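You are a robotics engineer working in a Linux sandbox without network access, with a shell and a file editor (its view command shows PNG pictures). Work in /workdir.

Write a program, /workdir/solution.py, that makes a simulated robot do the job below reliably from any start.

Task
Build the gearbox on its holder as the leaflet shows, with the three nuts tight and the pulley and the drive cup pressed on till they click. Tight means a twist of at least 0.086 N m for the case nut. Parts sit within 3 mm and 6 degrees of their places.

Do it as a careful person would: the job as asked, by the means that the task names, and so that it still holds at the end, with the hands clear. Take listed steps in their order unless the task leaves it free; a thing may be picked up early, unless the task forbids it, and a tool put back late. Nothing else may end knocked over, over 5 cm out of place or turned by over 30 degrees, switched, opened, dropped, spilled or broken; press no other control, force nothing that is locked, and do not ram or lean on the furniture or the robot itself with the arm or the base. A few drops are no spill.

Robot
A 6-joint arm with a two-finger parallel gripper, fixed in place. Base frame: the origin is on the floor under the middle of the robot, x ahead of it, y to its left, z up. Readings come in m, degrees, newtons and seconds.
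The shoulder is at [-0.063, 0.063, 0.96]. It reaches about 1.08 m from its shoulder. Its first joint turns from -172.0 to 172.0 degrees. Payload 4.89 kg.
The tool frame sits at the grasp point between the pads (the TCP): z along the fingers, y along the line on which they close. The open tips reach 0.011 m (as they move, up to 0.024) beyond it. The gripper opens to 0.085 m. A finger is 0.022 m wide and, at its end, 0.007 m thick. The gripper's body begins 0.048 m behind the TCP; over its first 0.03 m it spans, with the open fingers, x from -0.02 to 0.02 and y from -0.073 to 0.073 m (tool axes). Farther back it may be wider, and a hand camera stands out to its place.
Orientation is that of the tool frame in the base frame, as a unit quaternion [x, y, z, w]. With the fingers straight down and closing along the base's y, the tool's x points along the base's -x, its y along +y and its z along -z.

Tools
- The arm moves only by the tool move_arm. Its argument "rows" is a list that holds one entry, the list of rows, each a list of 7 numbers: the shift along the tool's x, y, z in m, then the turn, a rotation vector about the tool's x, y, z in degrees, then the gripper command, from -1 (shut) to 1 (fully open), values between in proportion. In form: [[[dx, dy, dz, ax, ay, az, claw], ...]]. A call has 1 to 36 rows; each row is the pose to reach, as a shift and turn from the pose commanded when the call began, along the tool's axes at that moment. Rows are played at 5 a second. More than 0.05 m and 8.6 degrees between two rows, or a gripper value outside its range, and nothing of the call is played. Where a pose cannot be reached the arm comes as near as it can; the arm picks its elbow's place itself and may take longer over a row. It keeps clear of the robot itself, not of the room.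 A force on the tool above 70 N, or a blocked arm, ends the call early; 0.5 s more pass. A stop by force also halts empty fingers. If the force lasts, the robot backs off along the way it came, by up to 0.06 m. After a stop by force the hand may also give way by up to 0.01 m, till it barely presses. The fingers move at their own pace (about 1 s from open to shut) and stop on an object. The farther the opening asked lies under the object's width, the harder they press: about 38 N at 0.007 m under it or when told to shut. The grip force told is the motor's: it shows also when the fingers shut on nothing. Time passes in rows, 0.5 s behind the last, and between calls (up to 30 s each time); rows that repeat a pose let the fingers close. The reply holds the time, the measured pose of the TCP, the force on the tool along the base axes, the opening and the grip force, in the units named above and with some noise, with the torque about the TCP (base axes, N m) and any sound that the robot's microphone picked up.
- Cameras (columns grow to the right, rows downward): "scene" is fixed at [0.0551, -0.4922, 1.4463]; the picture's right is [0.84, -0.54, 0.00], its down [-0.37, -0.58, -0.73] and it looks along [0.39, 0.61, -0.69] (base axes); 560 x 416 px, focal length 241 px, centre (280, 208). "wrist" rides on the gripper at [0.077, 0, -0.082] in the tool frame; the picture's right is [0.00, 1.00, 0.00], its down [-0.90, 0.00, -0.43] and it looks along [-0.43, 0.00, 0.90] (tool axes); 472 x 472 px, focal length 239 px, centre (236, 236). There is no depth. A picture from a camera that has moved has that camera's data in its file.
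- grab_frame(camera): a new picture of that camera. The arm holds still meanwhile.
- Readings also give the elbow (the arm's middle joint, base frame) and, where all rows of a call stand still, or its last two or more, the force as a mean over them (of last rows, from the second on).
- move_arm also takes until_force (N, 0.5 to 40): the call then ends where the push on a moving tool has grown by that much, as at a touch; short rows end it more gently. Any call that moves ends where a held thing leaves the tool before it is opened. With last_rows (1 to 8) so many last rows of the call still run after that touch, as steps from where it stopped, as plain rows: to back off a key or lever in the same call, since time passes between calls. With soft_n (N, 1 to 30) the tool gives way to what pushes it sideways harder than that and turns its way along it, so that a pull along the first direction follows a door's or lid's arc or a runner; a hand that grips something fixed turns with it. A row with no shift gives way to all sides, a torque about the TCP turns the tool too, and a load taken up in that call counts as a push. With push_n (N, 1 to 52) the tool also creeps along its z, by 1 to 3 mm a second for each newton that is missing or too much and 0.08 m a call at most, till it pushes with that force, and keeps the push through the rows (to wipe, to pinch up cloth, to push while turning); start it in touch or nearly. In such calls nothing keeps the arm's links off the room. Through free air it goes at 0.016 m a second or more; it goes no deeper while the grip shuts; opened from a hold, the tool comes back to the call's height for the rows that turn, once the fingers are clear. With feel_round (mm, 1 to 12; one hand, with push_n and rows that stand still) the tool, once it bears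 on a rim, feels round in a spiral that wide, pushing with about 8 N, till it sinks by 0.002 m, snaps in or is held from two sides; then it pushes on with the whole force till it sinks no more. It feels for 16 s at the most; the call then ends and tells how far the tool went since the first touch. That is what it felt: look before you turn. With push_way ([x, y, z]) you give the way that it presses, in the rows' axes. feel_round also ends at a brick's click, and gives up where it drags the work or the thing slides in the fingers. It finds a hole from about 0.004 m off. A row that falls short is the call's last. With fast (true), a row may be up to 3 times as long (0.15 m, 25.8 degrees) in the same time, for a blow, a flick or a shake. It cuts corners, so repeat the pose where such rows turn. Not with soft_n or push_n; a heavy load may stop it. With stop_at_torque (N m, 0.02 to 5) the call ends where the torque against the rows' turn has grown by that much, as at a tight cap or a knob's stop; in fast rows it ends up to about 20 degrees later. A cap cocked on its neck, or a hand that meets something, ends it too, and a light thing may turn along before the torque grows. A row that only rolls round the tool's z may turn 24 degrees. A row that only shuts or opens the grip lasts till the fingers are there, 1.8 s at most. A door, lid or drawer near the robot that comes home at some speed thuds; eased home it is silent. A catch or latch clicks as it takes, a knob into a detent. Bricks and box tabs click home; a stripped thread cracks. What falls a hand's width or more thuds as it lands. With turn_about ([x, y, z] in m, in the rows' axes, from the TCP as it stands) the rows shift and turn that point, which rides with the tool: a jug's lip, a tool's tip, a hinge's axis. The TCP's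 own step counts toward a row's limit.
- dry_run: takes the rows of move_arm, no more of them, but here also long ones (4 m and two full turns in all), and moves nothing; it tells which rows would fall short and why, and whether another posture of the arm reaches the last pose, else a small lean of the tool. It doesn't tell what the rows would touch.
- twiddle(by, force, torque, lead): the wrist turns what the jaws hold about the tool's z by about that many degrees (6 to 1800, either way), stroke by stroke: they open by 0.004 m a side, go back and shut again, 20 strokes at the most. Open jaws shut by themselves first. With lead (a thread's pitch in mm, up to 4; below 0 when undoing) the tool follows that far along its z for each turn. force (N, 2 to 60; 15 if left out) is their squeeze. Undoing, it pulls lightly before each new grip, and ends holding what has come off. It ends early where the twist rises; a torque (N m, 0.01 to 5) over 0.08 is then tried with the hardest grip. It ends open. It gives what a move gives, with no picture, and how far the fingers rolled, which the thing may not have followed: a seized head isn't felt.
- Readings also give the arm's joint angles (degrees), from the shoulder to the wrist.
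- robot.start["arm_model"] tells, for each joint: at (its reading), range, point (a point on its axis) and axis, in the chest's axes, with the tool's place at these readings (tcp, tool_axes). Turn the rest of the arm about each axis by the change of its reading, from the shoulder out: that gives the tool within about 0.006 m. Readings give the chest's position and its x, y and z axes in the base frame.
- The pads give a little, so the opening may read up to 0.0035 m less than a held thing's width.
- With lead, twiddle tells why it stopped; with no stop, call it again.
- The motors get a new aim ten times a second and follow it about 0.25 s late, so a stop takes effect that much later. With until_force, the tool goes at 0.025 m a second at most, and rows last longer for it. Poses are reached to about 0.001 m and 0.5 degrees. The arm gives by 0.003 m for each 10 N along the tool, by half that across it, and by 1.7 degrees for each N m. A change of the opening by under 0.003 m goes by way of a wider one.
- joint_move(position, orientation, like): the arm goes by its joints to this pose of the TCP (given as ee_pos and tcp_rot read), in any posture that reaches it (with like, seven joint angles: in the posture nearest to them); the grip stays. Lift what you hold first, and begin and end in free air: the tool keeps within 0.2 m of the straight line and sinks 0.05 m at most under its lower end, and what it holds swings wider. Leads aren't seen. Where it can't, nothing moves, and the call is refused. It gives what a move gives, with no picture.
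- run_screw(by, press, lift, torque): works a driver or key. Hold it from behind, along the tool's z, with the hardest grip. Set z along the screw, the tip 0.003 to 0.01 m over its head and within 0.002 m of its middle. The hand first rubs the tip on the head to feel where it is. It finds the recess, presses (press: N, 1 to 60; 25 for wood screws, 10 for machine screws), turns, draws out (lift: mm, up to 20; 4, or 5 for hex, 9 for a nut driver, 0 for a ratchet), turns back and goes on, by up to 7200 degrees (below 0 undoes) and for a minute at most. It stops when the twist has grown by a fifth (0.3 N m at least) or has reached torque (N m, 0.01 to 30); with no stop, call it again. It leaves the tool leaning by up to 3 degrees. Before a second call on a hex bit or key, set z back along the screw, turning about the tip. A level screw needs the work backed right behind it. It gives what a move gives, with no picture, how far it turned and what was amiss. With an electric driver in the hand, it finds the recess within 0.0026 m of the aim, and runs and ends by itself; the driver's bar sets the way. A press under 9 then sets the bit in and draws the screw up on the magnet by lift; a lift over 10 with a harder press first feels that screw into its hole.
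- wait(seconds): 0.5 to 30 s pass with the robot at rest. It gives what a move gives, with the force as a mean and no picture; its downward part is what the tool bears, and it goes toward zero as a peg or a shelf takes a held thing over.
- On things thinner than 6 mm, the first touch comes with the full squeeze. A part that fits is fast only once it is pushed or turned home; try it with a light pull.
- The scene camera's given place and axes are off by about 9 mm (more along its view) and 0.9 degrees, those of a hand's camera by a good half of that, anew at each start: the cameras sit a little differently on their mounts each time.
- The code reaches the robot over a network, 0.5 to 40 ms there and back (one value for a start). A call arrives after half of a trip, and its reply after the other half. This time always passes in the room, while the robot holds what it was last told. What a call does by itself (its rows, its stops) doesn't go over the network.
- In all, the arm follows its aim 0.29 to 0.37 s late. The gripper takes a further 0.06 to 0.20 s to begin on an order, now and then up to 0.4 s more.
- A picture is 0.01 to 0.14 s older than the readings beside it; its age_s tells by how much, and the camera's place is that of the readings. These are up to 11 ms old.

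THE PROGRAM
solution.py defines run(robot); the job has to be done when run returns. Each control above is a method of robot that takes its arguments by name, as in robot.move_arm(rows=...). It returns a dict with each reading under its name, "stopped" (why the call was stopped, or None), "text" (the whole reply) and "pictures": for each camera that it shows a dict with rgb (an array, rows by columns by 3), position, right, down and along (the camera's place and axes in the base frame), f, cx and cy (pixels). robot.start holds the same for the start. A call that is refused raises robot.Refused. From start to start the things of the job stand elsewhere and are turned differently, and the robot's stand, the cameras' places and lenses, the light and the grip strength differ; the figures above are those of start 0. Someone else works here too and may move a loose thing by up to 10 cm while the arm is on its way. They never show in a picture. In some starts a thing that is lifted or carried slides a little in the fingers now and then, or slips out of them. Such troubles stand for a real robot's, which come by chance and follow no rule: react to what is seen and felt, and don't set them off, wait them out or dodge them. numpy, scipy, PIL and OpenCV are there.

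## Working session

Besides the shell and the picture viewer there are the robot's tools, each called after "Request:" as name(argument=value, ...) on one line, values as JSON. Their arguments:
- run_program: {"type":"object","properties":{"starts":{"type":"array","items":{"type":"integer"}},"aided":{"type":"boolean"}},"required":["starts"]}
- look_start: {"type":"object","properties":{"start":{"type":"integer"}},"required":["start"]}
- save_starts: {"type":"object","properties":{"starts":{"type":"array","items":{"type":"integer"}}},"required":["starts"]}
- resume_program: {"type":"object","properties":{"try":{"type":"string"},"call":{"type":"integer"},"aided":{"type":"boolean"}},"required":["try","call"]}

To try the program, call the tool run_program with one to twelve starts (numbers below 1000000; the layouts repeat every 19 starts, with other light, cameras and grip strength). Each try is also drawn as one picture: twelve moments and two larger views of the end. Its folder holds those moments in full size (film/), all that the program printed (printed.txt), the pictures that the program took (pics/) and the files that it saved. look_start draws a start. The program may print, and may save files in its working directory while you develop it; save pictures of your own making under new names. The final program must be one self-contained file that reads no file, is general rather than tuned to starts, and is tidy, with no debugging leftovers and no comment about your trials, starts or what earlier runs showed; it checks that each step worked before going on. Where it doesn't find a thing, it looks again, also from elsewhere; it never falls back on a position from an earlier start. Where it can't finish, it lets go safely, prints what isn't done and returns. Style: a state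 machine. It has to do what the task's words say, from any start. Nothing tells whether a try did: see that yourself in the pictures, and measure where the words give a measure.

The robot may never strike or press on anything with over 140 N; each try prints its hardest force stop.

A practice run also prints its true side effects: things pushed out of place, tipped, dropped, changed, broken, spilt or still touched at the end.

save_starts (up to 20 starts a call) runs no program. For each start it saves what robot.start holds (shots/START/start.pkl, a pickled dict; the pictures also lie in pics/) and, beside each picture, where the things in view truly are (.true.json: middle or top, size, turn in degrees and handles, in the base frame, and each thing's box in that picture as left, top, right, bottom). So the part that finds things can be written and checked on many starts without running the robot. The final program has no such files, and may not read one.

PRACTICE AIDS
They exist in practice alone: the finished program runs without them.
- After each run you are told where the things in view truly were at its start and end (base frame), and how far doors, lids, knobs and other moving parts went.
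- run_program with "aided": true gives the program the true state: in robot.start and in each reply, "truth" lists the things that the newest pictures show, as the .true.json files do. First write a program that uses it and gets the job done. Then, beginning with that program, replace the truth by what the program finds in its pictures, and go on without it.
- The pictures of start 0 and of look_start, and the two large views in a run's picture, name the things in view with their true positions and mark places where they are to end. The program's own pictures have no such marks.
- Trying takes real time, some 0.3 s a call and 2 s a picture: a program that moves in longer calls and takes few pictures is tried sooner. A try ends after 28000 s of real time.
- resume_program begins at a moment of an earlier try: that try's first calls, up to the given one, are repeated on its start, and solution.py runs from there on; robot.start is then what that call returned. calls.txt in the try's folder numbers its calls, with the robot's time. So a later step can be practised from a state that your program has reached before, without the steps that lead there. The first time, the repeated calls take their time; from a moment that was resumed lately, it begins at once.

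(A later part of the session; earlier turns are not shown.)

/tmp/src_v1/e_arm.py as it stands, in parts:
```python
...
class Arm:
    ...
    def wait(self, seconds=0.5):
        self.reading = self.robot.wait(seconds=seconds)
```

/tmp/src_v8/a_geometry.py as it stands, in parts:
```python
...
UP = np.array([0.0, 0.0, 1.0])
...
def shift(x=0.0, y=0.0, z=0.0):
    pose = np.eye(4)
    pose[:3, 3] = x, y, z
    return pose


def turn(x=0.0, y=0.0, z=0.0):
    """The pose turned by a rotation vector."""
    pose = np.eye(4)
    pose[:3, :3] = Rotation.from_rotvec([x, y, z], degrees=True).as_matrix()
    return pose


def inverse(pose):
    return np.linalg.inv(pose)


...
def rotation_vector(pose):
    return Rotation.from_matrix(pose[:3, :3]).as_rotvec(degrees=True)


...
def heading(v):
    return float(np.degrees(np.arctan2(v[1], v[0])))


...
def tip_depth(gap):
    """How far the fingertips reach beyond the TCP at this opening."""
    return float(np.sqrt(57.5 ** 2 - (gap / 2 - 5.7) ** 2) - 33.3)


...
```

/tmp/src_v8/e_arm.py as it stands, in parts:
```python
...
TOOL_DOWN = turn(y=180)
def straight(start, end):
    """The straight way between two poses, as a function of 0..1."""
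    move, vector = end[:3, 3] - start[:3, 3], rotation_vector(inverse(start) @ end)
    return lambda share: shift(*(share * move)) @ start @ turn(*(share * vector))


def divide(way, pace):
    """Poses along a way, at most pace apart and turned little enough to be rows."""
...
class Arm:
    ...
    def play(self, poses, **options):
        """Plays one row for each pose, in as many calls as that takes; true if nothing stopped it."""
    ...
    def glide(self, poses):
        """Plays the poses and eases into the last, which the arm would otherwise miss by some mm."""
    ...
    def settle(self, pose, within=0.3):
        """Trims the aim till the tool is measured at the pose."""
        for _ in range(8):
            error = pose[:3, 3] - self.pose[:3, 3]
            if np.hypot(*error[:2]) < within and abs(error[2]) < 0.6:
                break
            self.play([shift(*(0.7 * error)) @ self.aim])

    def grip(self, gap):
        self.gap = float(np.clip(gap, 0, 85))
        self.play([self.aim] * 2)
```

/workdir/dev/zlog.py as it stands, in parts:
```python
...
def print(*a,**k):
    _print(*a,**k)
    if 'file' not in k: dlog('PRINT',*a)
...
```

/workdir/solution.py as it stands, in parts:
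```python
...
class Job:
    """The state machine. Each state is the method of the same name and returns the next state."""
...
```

View /workdir/runs/026_start196/film.png

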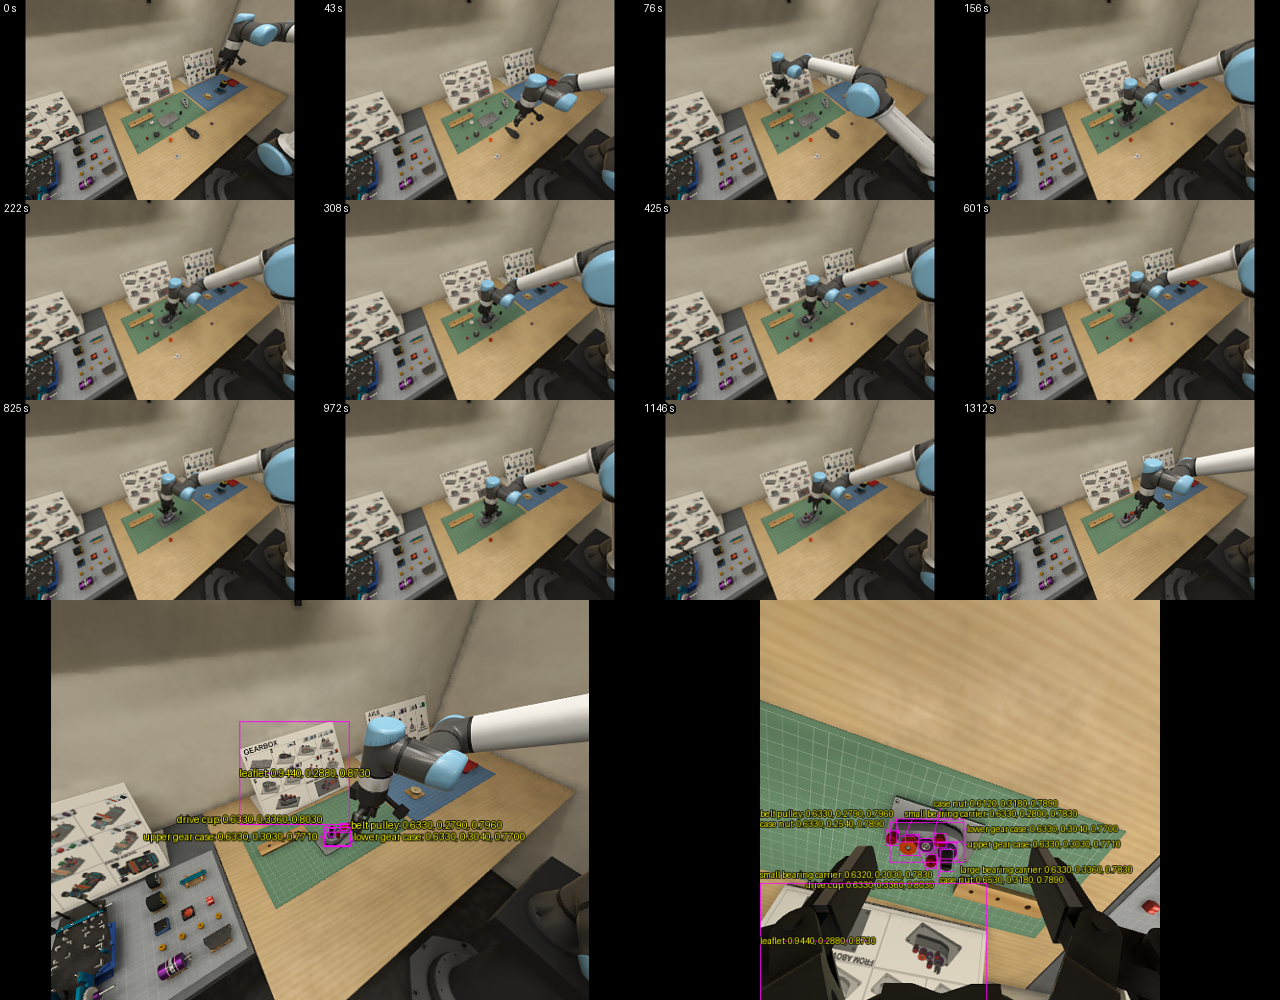

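```bash
cd /workdir; cp solution.py /tmp/solution_v8_12of12.py; cat runs/026_start196/printed.txt; ls runs/026_start196/film | head -20; sed -n '1,5p' runs/026_start196/calls.txt
```

```text
insert: the differential gear slipped out of the fingers
The gearbox is built.
00_0s.png
01_43s.png
02_76s.png
03_156s.png
04_222s.png
05_308s.png
06_425s.png
07_601s.png
08_825s.png
09_972s.png
10_1146s.png
11_1312s.png
1 5.9 s move_arm
2 5.9 s grab_frame
3 10.3 s move_arm
4 10.3 s grab_frame
5 14.2 s move_arm
```

Request:
run_program(starts=[202,203,204,205,206,207,208,211,214,216,220,227])

```text
start 202: the program ran to its end; ended at 1372 s after 704 calls; force stops 0; side effects: none; picture: runs/027_start202/film.png
truly, at the start (base frame, m): lower gear case middle [0.543, 0.489, 0.762], turned 141.0 degrees; upper gear case middle [0.391, -0.005, 0.751], turned -36.0 degrees; large ball bearing middle [0.699, 0.506, 0.745], turned 156.0 degrees; differential gear middle [0.751, 0.418, 0.765], turned 106.0 degrees; large bearing carrier middle [0.647, -0.024, 0.748], turned 70.0 degrees; small ball bearing middle [0.403, 0.155, 0.743], turned -64.0 degrees; idler gear middle [0.647, 0.435, 0.758], turned 12.0 degrees; small bearing carrier middle [0.626, -0.101, 0.746], turned -169.0 degrees; top shaft middle [0.395, 0.369, 0.763], turned -90.0 degrees; case nut middle [0.529, 0.082, 0.75], turned -4.0 degrees; case nut middle [0.557, 0.386, 0.75], turned -134.0 degrees; belt pulley middle [0.401, 0.249, 0.746], turned 141.0 degrees; pod plate middle [0.482, 0.67, 0.755], turned -90.0 degrees
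truly, at the end (base frame, m): lower gear case middle [0.583, 0.204, 0.77], turned -90.0 degrees; upper gear case middle [0.583, 0.204, 0.771], turned -91.0 degrees; large bearing carrier middle [0.583, 0.236, 0.783], turned 168.0 degrees; small bearing carrier middle [0.583, 0.203, 0.783], turned -52.0 degrees; small bearing carrier middle [0.583, 0.18, 0.783], turned 56.0 degrees; case nut middle [0.562, 0.218, 0.789], turned -136.0 degrees; case nut middle [0.583, 0.154, 0.789], turned 70.0 degrees; case nut middle [0.603, 0.218, 0.789], turned 132.0 degrees; belt pulley middle [0.583, 0.18, 0.796], turned -146.0 degrees; drive cup middle [0.583, 0.237, 0.803], turned 19.0 degrees; leaflet middle [0.889, 0.201, 0.873], turned -91.0 degrees
pick: the case nut is not where it was
The gearbox is built.

start 203: the program ran to its end; ended at 1398 s after 695 calls; force stops 0; side effects: none; picture: runs/027_start203/film.png
truly, at the start (base frame, m): lower gear case middle [0.642, 0.596, 0.762], turned 74.0 degrees; upper gear case middle [0.662, 0.148, 0.753], turned 149.0 degrees; large ball bearing middle [0.842, 0.516, 0.745], turned 58.0 degrees; differential gear middle [0.827, 0.591, 0.764], turned -30.0 degrees; large bearing carrier middle [0.768, 0.27, 0.748], turned -64.0 degrees; small ball bearing middle [0.613, 0.435, 0.745], turned 105.0 degrees; idler gear middle [0.652, 0.482, 0.758], turned 34.0 degrees; small bearing carrier middle [0.637, 0.241, 0.748], turned 82.0 degrees; small ball bearing middle [0.841, 0.402, 0.745], turned 155.0 degrees; top shaft middle [0.744, 0.346, 0.765], turned 161.0 degrees; small bearing carrier middle [0.816, 0.192, 0.748], turned 12.0 degrees; case nut middle [0.844, 0.128, 0.75], turned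 -170.0 degrees; case nut middle [0.775, 0.395, 0.75], turned 168.0 degrees; case nut middle [0.761, 0.208, 0.75], turned 148.0 degrees; belt pulley middle [0.717, 0.239, 0.748], turned -12.0 degrees; drive cup middle [0.514, 0.474, 0.753], turned -54.0 degrees
truly, at the end (base frame, m): lower gear case middle [0.683, 0.354, 0.77], turned -90.0 degrees; upper gear case middle [0.683, 0.354, 0.771], turned -90.0 degrees; large bearing carrier middle [0.683, 0.386, 0.783], turned 22.0 degrees; small bearing carrier middle [0.683, 0.33, 0.783], turned 168.0 degrees; small bearing carrier middle [0.683, 0.353, 0.783], turned 98.0 degrees; case nut middle [0.704, 0.368, 0.789], turned 120.0 degrees; case nut middle [0.663, 0.368, 0.789], turned 164.0 degrees; case nut middle [0.683, 0.304, 0.789], turned -162.0 degrees; belt pulley middle [0.683, 0.329, 0.796], turned 70.0 degrees; drive cup middle [0.683, 0.385, 0.803], turned -4.0 degrees; leaflet middle [0.999, 0.375, 0.873], turned -89.0 degrees
The gearbox is built.

start 204: the program ran to its end; ended at 1255 s after 643 calls; force stops 0; side effects: none; picture: runs/027_start204/film.png
truly, at the start (base frame, m): lower gear case middle [0.297, -0.491, 0.76], turned 163.0 degrees; upper gear case middle [0.174, -0.621, 0.751], turned -148.0 degrees; large ball bearing middle [0.519, -0.555, 0.745], turned -109.0 degrees; differential gear middle [0.409, -0.786, 0.765], turned 156.0 degrees; large bearing carrier middle [0.322, -0.822, 0.748], turned -111.0 degrees; idler gear middle [0.521, -0.425, 0.756], turned -81.0 degrees; small bearing carrier middle [0.25, -0.864, 0.748], turned -127.0 degrees; top shaft middle [0.26, -0.814, 0.765], turned -102.0 degrees; small bearing carrier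 middle [0.36, -0.891, 0.748], turned 153.0 degrees; belt pulley middle [0.387, -0.846, 0.748], turned 100.0 degrees; drive cup middle [0.212, -0.78, 0.755], turned 91.0 degrees; pod plate middle [0.603, -0.292, 0.755], turned -135.0 degrees; thumb nut middle [0.634, -0.343, 0.75], turned -135.0 degrees; brushless motor middle [0.673, -0.217, 0.762], turned -135.0 degrees; thumb nut middle [0.668, -0.309, 0.75], turned -135.0 degrees; thumb nut middle [0.702, -0.275, 0.75], turned -135.0 degrees
truly, at the end (base frame, m): lower gear case middle [0.344, -0.692, 0.77], turned -136.0 degrees; upper gear case middle [0.344, -0.692, 0.771], turned -136.0 degrees; large bearing carrier middle [0.367, -0.67, 0.783], turned -170.0 degrees; small bearing carrier middle [0.327, -0.709, 0.783], turned -171.0 degrees; small bearing carrier middle [0.344, -0.693, 0.783], turned 102.0 degrees; case nut middle [0.369, -0.697, 0.789], turned -28.0 degrees; case nut middle [0.309, -0.727, 0.789], turned 73.0 degrees; case nut middle [0.34, -0.668, 0.789], turned -15.0 degrees; belt pulley middle [0.327, -0.709, 0.796], turned 47.0 degrees; drive cup middle [0.367, -0.67, 0.803], turned 45.0 degrees; leaflet middle [0.57, -0.9, 0.873], turned -135.0 degrees
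The gearbox is built.

start 205: the program ran to its end; ended at 1306 s after 635 calls; force stops 0; side effects: none; picture: runs/027_start205/film.png
truly, at the start (base frame, m): lower gear case middle [0.617, -0.018, 0.762], turned -160.0 degrees; upper gear case middle [0.865, 0.113, 0.753], turned -136.0 degrees; large ball bearing middle [0.512, 0.191, 0.745], turned 82.0 degrees; differential gear middle [0.723, 0.436, 0.763], turned -157.0 degrees; large bearing carrier middle [0.915, -0.122, 0.748], turned -75.0 degrees; small ball bearing middle [0.538, 0.031, 0.743], turned -36.0 degrees; idler gear middle [0.541, 0.264, 0.758], turned -139.0 degrees; small bearing carrier middle [0.703, 0.176, 0.748], turned 171.0 degrees; small ball bearing middle [0.825, 0.155, 0.745], turned 60.0 degrees; top shaft middle [0.921, -0.033, 0.765], turned 137.0 degrees; small bearing carrier middle [0.941, 0.073, 0.748], turned -84.0 degrees; case nut middle [0.55, 0.326, 0.748], turned 42.0 degrees; belt pulley middle [0.812, -0.077, 0.748], turned 94.0 degrees; drive cup middle [0.87, -0.062, 0.755], turned 10.0 degrees; thumb nut middle [0.414, 0.351, 0.75], turned -45.0 degrees; pod plate middle [0.362, 0.32, 0.755], turned -45.0 degrees
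truly, at the end (base frame, m): lower gear case middle [0.763, 0.061, 0.77], turned -45.0 degrees; upper gear case middle [0.763, 0.061, 0.771], turned -45.0 degrees; large bearing carrier middle [0.74, 0.084, 0.783], turned -103.0 degrees; small bearing carrier middle [0.78, 0.045, 0.783], turned 124.0 degrees; small bearing carrier middle [0.763, 0.061, 0.783], turned -131.0 degrees; case nut middle [0.768, 0.086, 0.789], turned 2.0 degrees; case nut middle [0.739, 0.057, 0.789], turned -83.0 degrees; case nut middle [0.798, 0.026, 0.789], turned 8.0 degrees; belt pulley middle [0.78, 0.045, 0.796], turned 70.0 degrees; drive cup middle [0.74, 0.084, 0.803], turned -27.0 degrees; leaflet middle [0.975, 0.282, 0.873], turned -45.0 degrees
The gearbox is built.

start 206: the program ran to its end; ended at 1338 s after 666 calls; force stops 0; side effects: none; picture: runs/027_start206/film.png
truly, at the start (base frame, m): lower gear case middle [0.486, 0.137, 0.762], turned -36.0 degrees; upper gear case middle [0.442, 0.299, 0.751], turned 77.0 degrees; large ball bearing middle [0.557, 0.362, 0.745], turned -108.0 degrees; differential gear middle [0.583, 0.356, 0.764], turned -84.0 degrees; large bearing carrier middle [0.691, 0.078, 0.748], turned 110.0 degrees; small ball bearing middle [0.494, 0.396, 0.743], turned 114.0 degrees; idler gear middle [0.71, 0.265, 0.758], turned 9.0 degrees; small ball bearing middle [0.749, 0.209, 0.745], turned 165.0 degrees; top shaft middle [0.77, 0.172, 0.765], turned 5.0 degrees; case nut middle [0.559, 0.236, 0.75], turned 124.0 degrees; case nut middle [0.679, 0.39, 0.75], turned -4.0 degrees; case nut middle [0.456, 0.032, 0.748], turned -105.0 degrees; belt pulley middle [0.768, 0.293, 0.748], turned 27.0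 degrees; drive cup middle [0.601, 0.01, 0.755], turned -178.0 degrees
truly, at the end (base frame, m): lower gear case middle [0.633, 0.254, 0.77], turned -90.0 degrees; upper gear case middle [0.633, 0.254, 0.771], turned -90.0 degrees; large bearing carrier middle [0.633, 0.285, 0.783], turned -157.0 degrees; small bearing carrier middle [0.633, 0.253, 0.783], turned -52.0 degrees; small bearing carrier middle [0.633, 0.229, 0.783], turned -146.0 degrees; case nut middle [0.613, 0.268, 0.789], turned 124.0 degrees; case nut middle [0.633, 0.204, 0.789], turned 33.0 degrees; case nut middle [0.654, 0.268, 0.789], turned -165.0 degrees; belt pulley middle [0.634, 0.229, 0.796], turned 103.0 degrees; drive cup middle [0.633, 0.285, 0.803], turned -78.0 degrees; leaflet middle [0.945, 0.289, 0.873], turned -88.0 degrees
The gearbox is built.

start 207: the program ran to its end; ended at 1378 s after 679 calls; force stops 0; side effects: none; picture: runs/027_start207/film.png
truly, at the start (base frame, m): lower gear case middle [0.641, 0.514, 0.762], turned -112.0 degrees; upper gear case middle [0.768, 0.121, 0.753], turned -13.0 degrees; large ball bearing middle [0.456, 0.399, 0.743], turned -37.0 degrees; differential gear middle [0.668, 0.632, 0.765], turned -119.0 degrees; large bearing carrier middle [0.72, 0.216, 0.748], turned 27.0 degrees; small ball bearing middle [0.829, 0.31, 0.745], turned -65.0 degrees; idler gear middle [0.846, 0.218, 0.758], turned 63.0 degrees; small bearing carrier middle [0.654, 0.008, 0.748], turned 115.0 degrees; small ball bearing middle [0.492, 0.539, 0.743], turned -122.0 degrees; top shaft middle [0.626, 0.238, 0.765], turned 169.0 degrees; small bearing carrier middle [0.767, 0.358, 0.748], turned -8.0 degrees; case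 nut middle [0.512, 0.199, 0.748], turned -3.0 degrees; case nut middle [0.518, 0.268, 0.748], turned -83.0 degrees; case nut middle [0.683, 0.151, 0.75], turned 173.0 degrees; belt pulley middle [0.864, 0.534, 0.748], turned 121.0 degrees; drive cup middle [0.847, 0.391, 0.755], turned 160.0 degrees
truly, at the end (base frame, m): lower gear case middle [0.683, 0.354, 0.77], turned -90.0 degrees; upper gear case middle [0.683, 0.354, 0.771], turned -90.0 degrees; large bearing carrier middle [0.683, 0.386, 0.783], turned 108.0 degrees; small bearing carrier middle [0.683, 0.353, 0.783], turned -141.0 degrees; small bearing carrier middle [0.683, 0.33, 0.783], turned 79.0 degrees; case nut middle [0.703, 0.368, 0.789], turned -88.0 degrees; case nut middle [0.683, 0.304, 0.789], turned -32.0 degrees; case nut middle [0.662, 0.368, 0.789], turned -180.0 degrees; belt pulley middle [0.683, 0.33, 0.796], turned -143.0 degrees; drive cup middle [0.683, 0.386, 0.803], turned -124.0 degrees; leaflet middle [0.995, 0.404, 0.873], turned -90.0 degrees
The gearbox is built.

start 208: the program ran to its end; ended at 1353 s after 709 calls; force stops 0; side effects: none; picture: runs/027_start208/film.png
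truly, at the start (base frame, m): lower gear case middle [0.187, 0.688, 0.762], turned 67.0 degrees; upper gear case middle [0.35, 0.373, 0.753], turned 3.0 degrees; large bearing carrier middle [0.223, 0.592, 0.748], turned 170.0 degrees; idler gear middle [0.363, 0.541, 0.766], turned 59.0 degrees; small bearing carrier middle [0.469, 0.492, 0.748], turned -65.0 degrees; small bearing carrier middle [0.489, 0.545, 0.748], turned 27.0 degrees; case nut middle [0.441, 0.599, 0.75], turned -135.0 degrees; case nut middle [0.419, 0.454, 0.75], turned 118.0 degrees; case nut middle [0.44, 0.684, 0.75], turned -24.0 degrees; belt pulley middle [0.512, 0.399, 0.748], turned 175.0 degrees; stripped gear middle [0.667, 0.25, 0.759], turned -45.0 degrees
truly, at the end (base frame, m): lower gear case middle [0.339, 0.556, 0.77], turned -46.0 degrees; upper gear case middle [0.339, 0.556, 0.771], turned -45.0 degrees; large bearing carrier middle [0.316, 0.579, 0.783], turned -124.0 degrees; small bearing carrier middle [0.356, 0.539, 0.783], turned 31.0 degrees; small bearing carrier middle [0.339, 0.555, 0.783], turned 122.0 degrees; case nut middle [0.343, 0.581, 0.789], turned 156.0 degrees; case nut middle [0.374, 0.521, 0.789], turned -170.0 degrees; case nut middle [0.314, 0.552, 0.789], turned -17.0 degrees; belt pulley middle [0.356, 0.539, 0.796], turned -78.0 degrees; drive cup middle [0.316, 0.58, 0.803], turned -88.0 degrees; leaflet middle [0.504, 0.828, 0.873], turned -46.0 degrees
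The gearbox is built.

start 211: the program ran to its end; ended at 1417 s after 700 calls; force stops 0; side effects: none; picture: runs/027_start211/film.png
truly, at the start (base frame, m): lower gear case middle [0.237, -0.546, 0.762], turned -39.0 degrees; upper gear case middle [0.47, -0.861, 0.753], turned -30.0 degrees; large ball bearing middle [0.468, -0.773, 0.745], turned -79.0 degrees; differential gear middle [0.446, -0.441, 0.764], turned 50.0 degrees; large bearing carrier middle [0.208, -0.651, 0.746], turned 15.0 degrees; small ball bearing middle [0.364, -0.535, 0.745], turned -112.0 degrees; idler gear middle [0.39, -0.461, 0.758], turned -8.0 degrees; small bearing carrier middle [0.518, -0.671, 0.748], turned 154.0 degrees; top shaft middle [0.474, -0.648, 0.765], turned 5.0 degrees; small bearing carrier middle [0.36, -0.823, 0.748], turned 157.0 degrees; case nut middle [0.471, -0.719, 0.75], turned 125.0 degrees; case nut middle [0.397, -0.96, 0.75], turned -130.0 degrees; belt pulley middle [0.291, -0.898, 0.748], turned -174.0 degrees; drive cup middle [0.215, -0.714, 0.753], turned 157.0 degrees
truly, at the end (base frame, m): lower gear case middle [0.383, -0.696, 0.77], turned -90.0 degrees; upper gear case middle [0.383, -0.696, 0.771], turned -90.0 degrees; large bearing carrier middle [0.383, -0.664, 0.783], turned 16.0 degrees; idler gear middle [0.383, -0.697, 0.772], turned -28.0 degrees; small bearing carrier middle [0.383, -0.72, 0.783], turned 135.0 degrees; small bearing carrier middle [0.383, -0.697, 0.783], turned 144.0 degrees; case nut middle [0.404, -0.682, 0.789], turned -49.0 degrees; case nut middle [0.363, -0.682, 0.789], turned 28.0 degrees; case nut middle [0.383, -0.746, 0.789], turned -87.0 degrees; belt pulley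 middle [0.383, -0.72, 0.796], turned 176.0 degrees; drive cup middle [0.383, -0.664, 0.803], turned 160.0 degrees; leaflet middle [0.7, -0.699, 0.873], turned -89.0 degrees
The gearbox is built.

start 214: the program ran to its end; ended at 1486 s after 765 calls; force stops 0; side effects: none; picture: runs/027_start214/film.png
truly, at the start (base frame, m): lower gear case middle [0.55, 0.498, 0.762], turned 94.0 degrees; upper gear case middle [0.447, 0.198, 0.752], turned -138.0 degrees; large ball bearing middle [0.698, 0.325, 0.745], turned 42.0 degrees; differential gear middle [0.543, 0.352, 0.773], turned 47.0 degrees; large bearing carrier middle [0.417, 0.098, 0.746], turned -61.0 degrees; small ball bearing middle [0.365, 0.363, 0.743], turned -134.0 degrees; idler gear middle [0.398, 0.475, 0.756], turned 117.0 degrees; small bearing carrier middle [0.578, 0.146, 0.748], turned 125.0 degrees; small ball bearing middle [0.53, 0.35, 0.745], turned 73.0 degrees; top shaft middle [0.579, 0.282, 0.773], turned 45.0 degrees; small bearing carrier middle [0.646, 0.188, 0.748], turned -100.0 degrees; case nut middle [0.555, 0.412, 0.75], turned -165.0 degrees; case nut middle [0.438, 0.41, 0.748], turned -106.0 degrees; case nut middle [0.637, 0.112, 0.75], turned 109.0 degrees; belt pulley middle [0.693, 0.247, 0.748], turned 88.0 degrees; drive cup middle [0.513, 0.105, 0.755], turned -13.0 degrees
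truly, at the end (base frame, m): lower gear case middle [0.583, 0.304, 0.77], turned -90.0 degrees; upper gear case middle [0.583, 0.304, 0.771], turned -90.0 degrees; large bearing carrier middle [0.583, 0.336, 0.783], turned 29.0 degrees; small bearing carrier middle [0.583, 0.28, 0.783], turned -147.0 degrees; small bearing carrier middle [0.583, 0.303, 0.783], turned -12.0 degrees; case nut middle [0.604, 0.318, 0.789], turned 90.0 degrees; case nut middle [0.563, 0.318, 0.789], turned -135.0 degrees; case nut middle [0.583, 0.254, 0.789], turned 160.0 degrees; belt pulley middle [0.583, 0.28, 0.796], turned 166.0 degrees; drive cup middle [0.583, 0.336, 0.803], turned 90.0 degrees; leaflet middle [0.896, 0.318, 0.873], turned -91.0 degrees
The gearbox is built.

start 216: the program ran to its end; ended at 1412 s after 665 calls; force stops 0; side effects: none; picture: runs/027_start216/film.png
truly, at the start (base frame, m): lower gear case middle [0.556, -0.471, 0.763], turned -136.0 degrees; upper gear case middle [0.214, -0.948, 0.753], turned -143.0 degrees; large ball bearing middle [0.228, -0.741, 0.745], turned -55.0 degrees; differential gear middle [0.442, -0.734, 0.765], turned 153.0 degrees; large bearing carrier middle [0.371, -0.573, 0.748], turned 14.0 degrees; small ball bearing middle [0.302, -0.65, 0.745], turned 24.0 degrees; small bearing carrier middle [0.373, -0.783, 0.748], turned 104.0 degrees; small ball bearing middle [0.275, -0.578, 0.743], turned -123.0 degrees; top shaft middle [0.331, -0.601, 0.765], turned 41.0 degrees; small bearing carrier middle [0.208, -0.575, 0.746], turned -114.0 degrees; case nut middle [0.315, -0.494, 0.748], turned 148.0 degrees; case nut middle [0.446, -0.489, 0.75], turned 56.0 degrees; belt pulley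 middle [0.339, -0.832, 0.748], turned 172.0 degrees; drive cup middle [0.278, -0.846, 0.755], turned -78.0 degrees; stripped gear middle [0.037, -1.02, 0.759], turned -135.0 degrees
truly, at the end (base frame, m): lower gear case middle [0.344, -0.692, 0.77], turned -135.0 degrees; upper gear case middle [0.344, -0.693, 0.771], turned -135.0 degrees; large bearing carrier middle [0.367, -0.67, 0.783], turned -56.0 degrees; small bearing carrier middle [0.327, -0.709, 0.783], turned 44.0 degrees; small bearing carrier middle [0.343, -0.693, 0.783], turned -161.0 degrees; case nut middle [0.368, -0.697, 0.789], turned 165.0 degrees; case nut middle [0.309, -0.727, 0.789], turned 56.0 degrees; case nut middle [0.34, -0.668, 0.789], turned 79.0 degrees; belt pulley middle [0.327, -0.709, 0.796], turned 119.0 degrees; drive cup middle [0.367, -0.67, 0.803], turned -124.0 degrees; leaflet middle [0.554, -0.928, 0.873], turned -135.0 degrees
pick: the small bearing is not where it was
The gearbox is built.

start 220: the program ran to its end; ended at 1451 s after 745 calls; force stops 0; side effects: none; picture: runs/027_start220/film.png
truly, at the start (base frame, m): lower gear case middle [0.445, -0.428, 0.762], turned -16.0 degrees; upper gear case middle [0.252, -0.733, 0.753], turned 133.0 degrees; large ball bearing middle [0.37, -0.722, 0.745], turned -59.0 degrees; differential gear middle [0.381, -0.641, 0.773], turned 79.0 degrees; large bearing carrier middle [0.364, -0.826, 0.748], turned 86.0 degrees; small ball bearing middle [0.351, -0.331, 0.743], turned 94.0 degrees; idler gear middle [0.621, -0.496, 0.758], turned 122.0 degrees; small bearing carrier middle [0.309, -0.471, 0.746], turned -150.0 degrees; top shaft middle [0.538, -0.683, 0.765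], turned -18.0 degrees; small bearing carrier middle [0.421, -0.847, 0.748], turned 157.0 degrees; case nut middle [0.348, -0.88, 0.75], turned -123.0 degrees; case nut middle [0.306, -0.834, 0.75], turned 162.0 degrees; case nut middle [0.329, -0.687, 0.75], turned 80.0 degrees; belt pulley middle [0.446, -0.718, 0.748], turned 83.0 degrees; drive cup middle [0.182, -0.498, 0.753], turned -110.0 degrees; pod plate middle [0.674, -0.221, 0.755], turned -135.0 degrees
truly, at the end (base frame, m): lower gear case middle [0.415, -0.622, 0.77], turned -136.0 degrees; upper gear case middle [0.414, -0.622, 0.771], turned -135.0 degrees; large bearing carrier middle [0.438, -0.599, 0.783], turned 33.0 degrees; small bearing carrier middle [0.398, -0.639, 0.783], turned 164.0 degrees; small bearing carrier middle [0.414, -0.622, 0.783], turned 88.0 degrees; case nut middle [0.379, -0.656, 0.789], turned 165.0 degrees; case nut middle [0.411, -0.597, 0.789], turned -158.0 degrees; case nut middle [0.439, -0.626, 0.789], turned -12.0 degrees; belt pulley middle [0.398, -0.639, 0.796], turned 23.0 degrees; drive cup middle [0.438, -0.599, 0.803], turned -150.0 degrees; leaflet middle [0.623, -0.841, 0.873], turned -135.0 degrees
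The gearbox is built.

start 227: the program ran to its end; ended at 1448 s after 768 calls; force stops 0; side effects: none; picture: runs/027_start227/film.png
truly, at the start (base frame, m): lower gear case middle [0.187, 0.688, 0.762], turned 67.0 degrees; upper gear case middle [0.35, 0.373, 0.753], turned 3.0 degrees; large ball bearing middle [0.124, 0.749, 0.745], turned 2.0 degrees; differential gear middle [0.218, 0.846, 0.764], turned -132.0 degrees; large bearing carrier middle [0.223, 0.592, 0.748], turned 170.0 degrees; idler gear middle [0.363, 0.541, 0.766], turned 59.0 degrees; small bearing carrier middle [0.469, 0.492, 0.748], turned -65.0 degrees; small ball bearing middle [0.064, 0.778, 0.743], turned 90.0 degrees; top shaft middle [0.39, 0.755, 0.765], turned 41.0 degrees; small bearing carrier middle [0.489, 0.545, 0.748], turned 27.0 degrees; case nut middle [0.441, 0.599, 0.75], turned -135.0 degrees; case nut middle [0.419, 0.454, 0.75], turned 118.0 degrees; case nut middle [0.44, 0.684, 0.75], turned -24.0 degrees; belt pulley middle [0.512, 0.399, 0.748], turned 175.0 degrees; drive cup middle [0.591, 0.522, 0.755], turned 171.0 degrees; stripped gear middle [0.667, 0.25, 0.759], turned -45.0 degrees
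truly, at the end (base frame, m): lower gear case middle [0.339, 0.557, 0.77], turned -45.0 degrees; upper gear case middle [0.339, 0.557, 0.771], turned -45.0 degrees; large bearing carrier middle [0.316, 0.58, 0.783], turned -126.0 degrees; small bearing carrier middle [0.339, 0.556, 0.783], turned 29.0 degrees; small bearing carrier middle [0.356, 0.54, 0.783], turned 126.0 degrees; case nut middle [0.343, 0.581, 0.789], turned 166.0 degrees; case nut middle [0.374, 0.522, 0.789], turned -177.0 degrees; case nut middle [0.314, 0.552, 0.789], turned -17.0 degrees; belt pulley middle [0.356, 0.54, 0.796], turned -78.0 degrees; drive cup middle [0.316, 0.58, 0.803], turned -82.0 degrees; leaflet middle [0.504, 0.828, 0.873], turned -46.0 degrees
The gearbox is built.
```

```bash
cd /workdir; md5sum solution.py /tmp/solution_v8_12of12.py; tail -1 runs/027_start216/calls.txt runs/027_start227/calls.txt runs/026_start190/calls.txt 2>/dev/null || for r in 027_start216 027_start227 026_start190; do tail -n1 runs/$r/calls.txt; done
cat > dev/probe.py <<'EOF'

# ---- dev probe: twist each nut, tug pulley and cup (aided, resumed at the end of a try)
import re
class Probe(Arm):
    def __init__(s,robot):
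        s.robot=robot; s.reading=robot.start; s.aim=s.pose; s.gap=85.0
    def go(s,pose,pace=15): assert s.glide(divide(straight(s.aim,pose),pace)),s.reading['stopped']
def run(robot):
    a=Probe(robot); home=a.aim
    def truth(name):
        return [t for t in robot.grab_frame(camera='wrist')['truth'] if t['name']==name]
    yaw=truth('lower gear case')[0]['yaw']; nuts=truth('case nut'); cup=truth('drive cup')[0]; pul=truth('belt pulley')[0]
    C=lambda t:np.multiply(t['centre'],1000)
    def tool(point,closing):
        T=[shift(*point)@turn(z=closing-90+h)@TOOL_DOWN for h in (0,180)]
        return min(T,key=lambda t:np.linalg.norm(rotation_vector(inverse(home)@t)))
    def near(name,p): return min(truth(name),key=lambda t:np.linalg.norm(C(t)-p))
    for n in nuts:
        c=C(n); sh=min((C(cup),C(pul)),key=lambda s:abs(np.dot(s-c,turn(z=yaw)[:3,0])))
        T=tool(c+UP*(-7.5+8.7+tip_depth(15.6)),heading(sh-c)+90)
        a.go(shift(z=45)@T); a.grip(20.6); a.settle(shift(z=45)@T); a.go(shift(z=-45)@a.aim,6); a.settle(T)
        y0=near('case nut',c)['yaw']; zero=np.mean([robot.wait(seconds=.5)['ft_torque'][2] for _ in range(6)]); a.grip(0); base=a.aim; out=[]
        for k in range(1,16):
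            a.play([base@turn(z=0.7*k)]*2); tz=abs(np.mean([robot.wait(seconds=.5)['ft_torque'][2] for _ in range(5)])-zero); out.append(round(float(tz),3))
            if tz>0.095: break
        print('nut twists',out,'nut turned by',near('case nut',c)['yaw']-y0)
        a.grip(20.6); a.go(shift(z=45)@a.aim,6)
    for t,name,w,dz in ((cup,'drive cup',17.5,2),(pul,'belt pulley',24,0)):
        c=C(t); T=tool(c+UP*(dz+tip_depth(w)),yaw+90)
        a.go(shift(z=45)@T); a.grip(w+5); a.go(T,6); a.settle(T); a.grip(0); f0=robot.wait(seconds=1)['force'][2]; base=a.aim; out=[]
        for k in range(1,5):
            a.play([shift(z=0.4*k)@base]*2); f=abs(robot.wait(seconds=1)['force'][2]-f0); out.append(round(f,1))
            if f>3: break
        print(name,'pulls',out,'rose by',round(C(near(name,c))[2]-c[2],1),'mm')
        a.grip(w+5); a.go(shift(z=45)@a.aim,6)
EOF
cat src/a_geometry.py src/e_arm.py dev/probe.py > solution.py; python -c "compile(open('/workdir/solution.py').read(),'s','exec')"
```

```text
da58cab2822a56f76a61bf959bf86dbd  solution.py
da58cab2822a56f76a61bf959bf86dbd  /tmp/solution_v8_12of12.py
665 1412.3 s move_arm
768 1447.9 s move_arm
684 1361.8 s move_arm
```

Request:
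resume_program(try="027_start216", call=665, aided=true)

```text
start 216: the program ran to its end; ended at 1717 s after 265 calls; force stops 0; side effects: none; picture: runs/028_start216/film.png
truly, at the start (base frame, m): lower gear case middle [0.556, -0.471, 0.763], turned -136.0 degrees; upper gear case middle [0.214, -0.948, 0.753], turned -143.0 degrees; large ball bearing middle [0.228, -0.741, 0.745], turned -55.0 degrees; differential gear middle [0.442, -0.734, 0.765], turned 153.0 degrees; large bearing carrier middle [0.371, -0.573, 0.748], turned 14.0 degrees; small ball bearing middle [0.302, -0.65, 0.745], turned 24.0 degrees; small bearing carrier middle [0.373, -0.783, 0.748], turned 104.0 degrees; small ball bearing middle [0.275, -0.578, 0.743], turned -123.0 degrees; top shaft middle [0.331, -0.601, 0.765], turned 41.0 degrees; small bearing carrier middle [0.208, -0.575, 0.746], turned -114.0 degrees; case nut middle [0.315, -0.494, 0.748], turned 148.0 degrees; case nut middle [0.446, -0.489, 0.75], turned 56.0 degrees; belt pulley middle [0.339, -0.832, 0.748], turned 172.0 degrees; drive cup middle [0.278, -0.846, 0.755], turned -78.0 degrees; stripped gear middle [0.037, -1.02, 0.759], turned -135.0 degrees
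truly, at the end (base frame, m): lower gear case middle [0.344, -0.693, 0.77], turned -135.0 degrees; upper gear case middle [0.214, -0.948, 0.753], turned -143.0 degrees; large ball bearing middle [0.367, -0.67, 0.759], turned -98.0 degrees; differential gear middle [0.345, -0.706, 0.783], turned 60.0 degrees; small ball bearing middle [0.326, -0.71, 0.764], turned -55.0 degrees; small bearing carrier middle [0.373, -0.783, 0.748], turned 104.0 degrees; top shaft middle [0.317, -0.725, 0.776], turned -12.0 degrees; belt pulley middle [0.339, -0.832, 0.748], turned 170.0 degrees; leaflet middle [0.554, -0.928, 0.873], turned -135.0 degrees
nut twists [0.004, 0.008, 0.004, 0.006, 0.006, 0.002, 0.004, 0.008, 0.002, 0.02, 0.0, 0.014, 0.006, 0.01, 0.002] nut turned by -10.0
nut twists [0.012, 0.002, 0.0, 0.008, 0.008, 0.002, 0.01, 0.002, 0.008, 0.004, 0.008, 0.008, 0.002, 0.0, 0.01] nut turned by -10.0
drive cup pulls [0.2, 1.2, 0.4, 1.7] rose by 1.0 mm
belt pulley pulls [0.2, 0.7, 0.4, 0.8] rose by 2.0 mm
```

View /workdir/runs/028_start216/film.png

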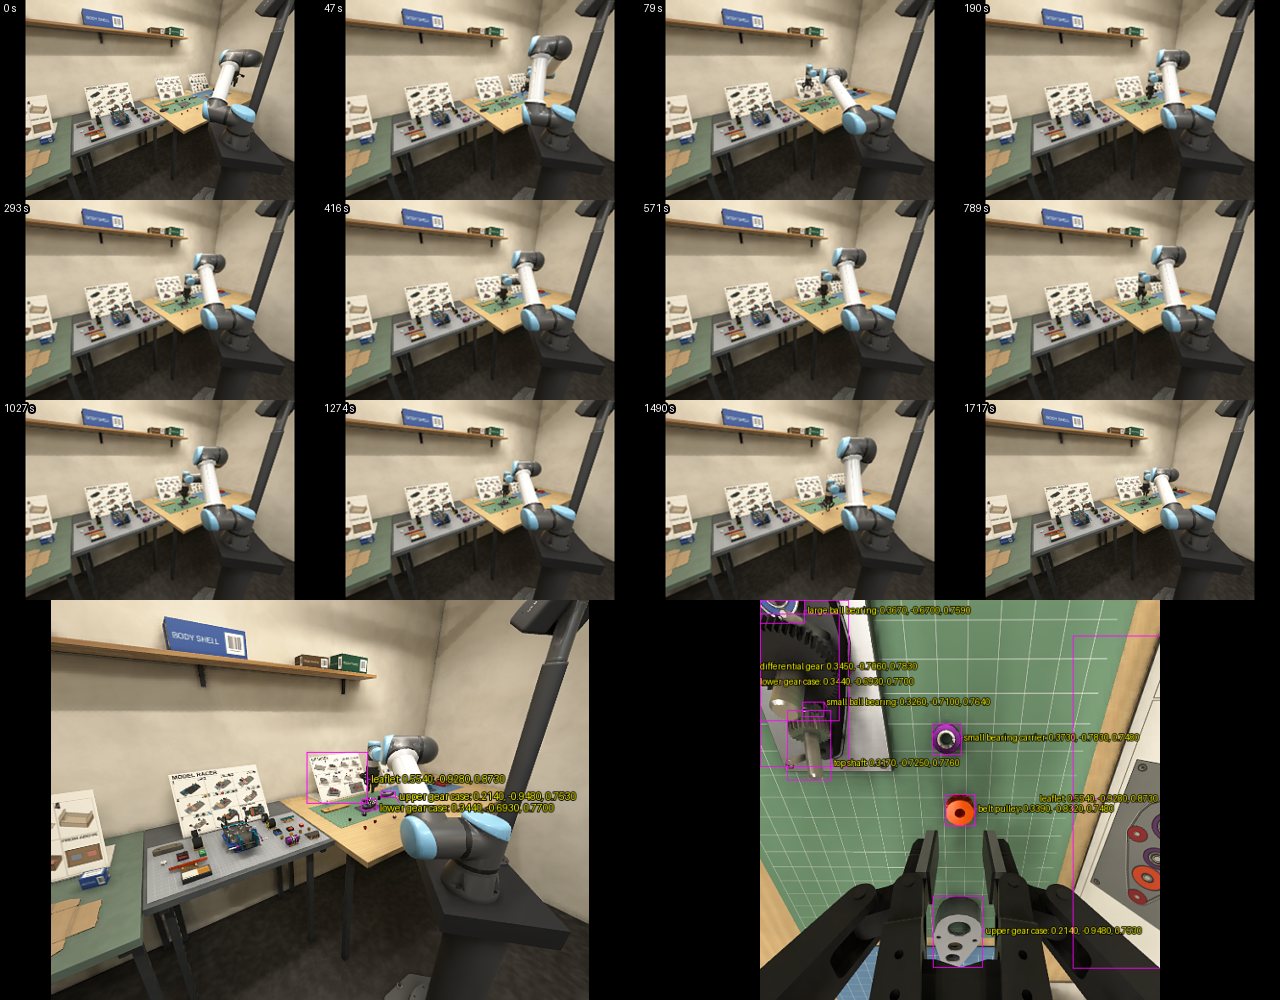

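View /workdir/runs/027_start216/film.png

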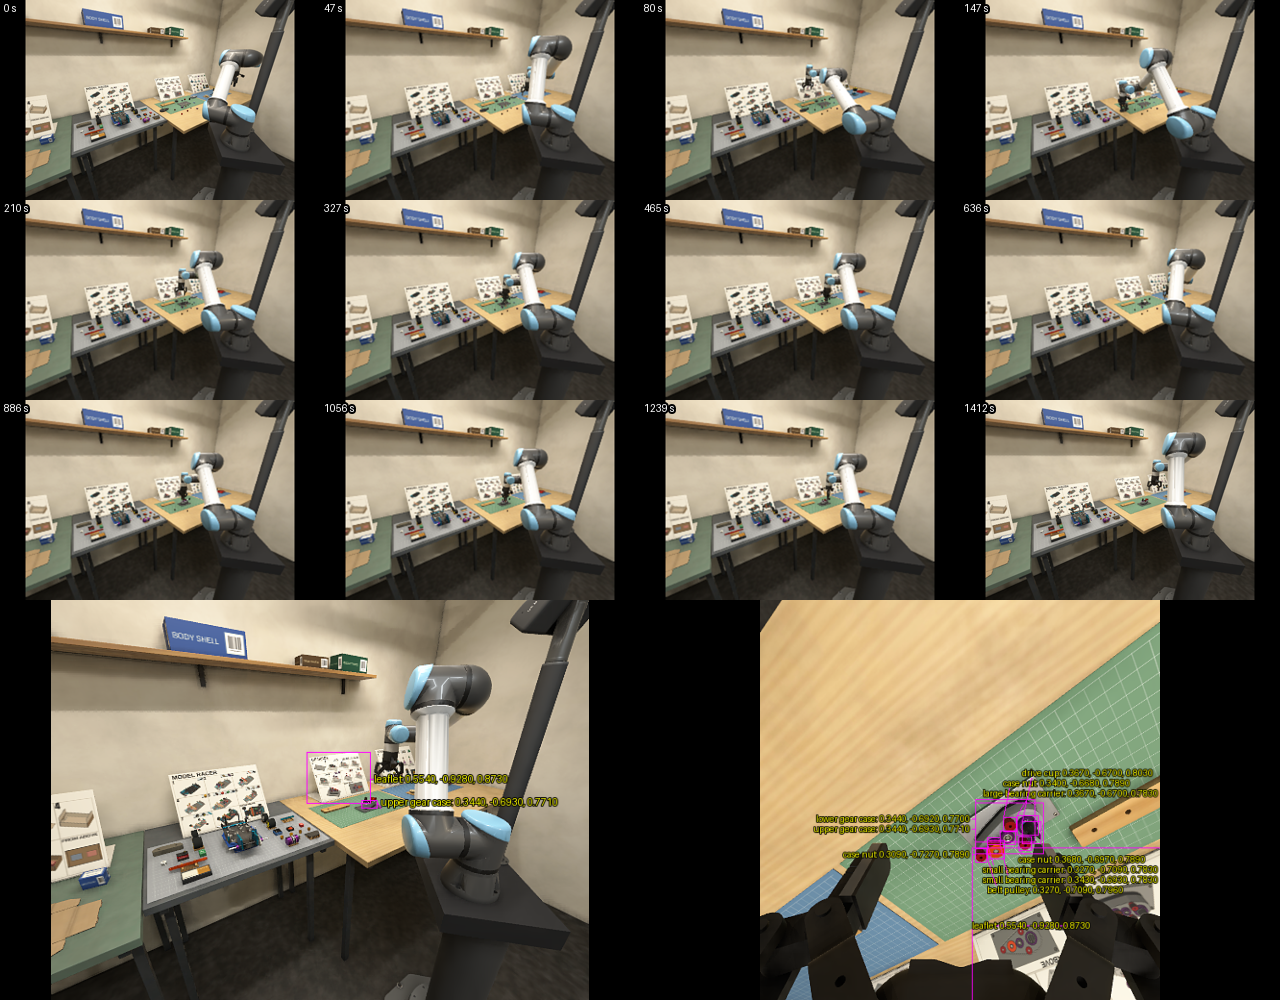

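```bash
cd /workdir; cp solution.py /tmp/probe_solution.py; cp /tmp/solution_v8_12of12.py solution.py; wc -l runs/028_start216/calls.txt; head -3 runs/028_start216/calls.txt; diff <(cut -d' ' -f1,2,4 runs/027_start216/calls.txt) <(cut -d' ' -f1,2,4 runs/028_start216/calls.txt) | head -8; cat runs/027_start216/printed.txt
```

```text
930 runs/028_start216/calls.txt
1 7.7 s move_arm
2 7.7 s grab_frame
3 12.5 s move_arm
4c4
< 4 12.6 grab_frame
---
> 4 12.5 grab_frame
7c7
< 7 20.5 move_arm
---
> 7 20.4 move_arm
pick: the small bearing is not where it was
The gearbox is built.
```

```bash
cd /workdir; python - <<'EOF'
p=open('dev/probe.py').read()
p=p.replace("""    a=Probe(robot); home=a.aim
""","""    job=Job(robot); job.run()
    a=Probe(robot); a.reading,a.aim=job.hand.reading,job.hand.aim; home=a.aim
""")
open('solution.py','w').write(open('/tmp/solution_v8_12of12.py').read()+p)
compile(open('solution.py').read(),'s','exec')
EOF
```

```text
(no output)
```

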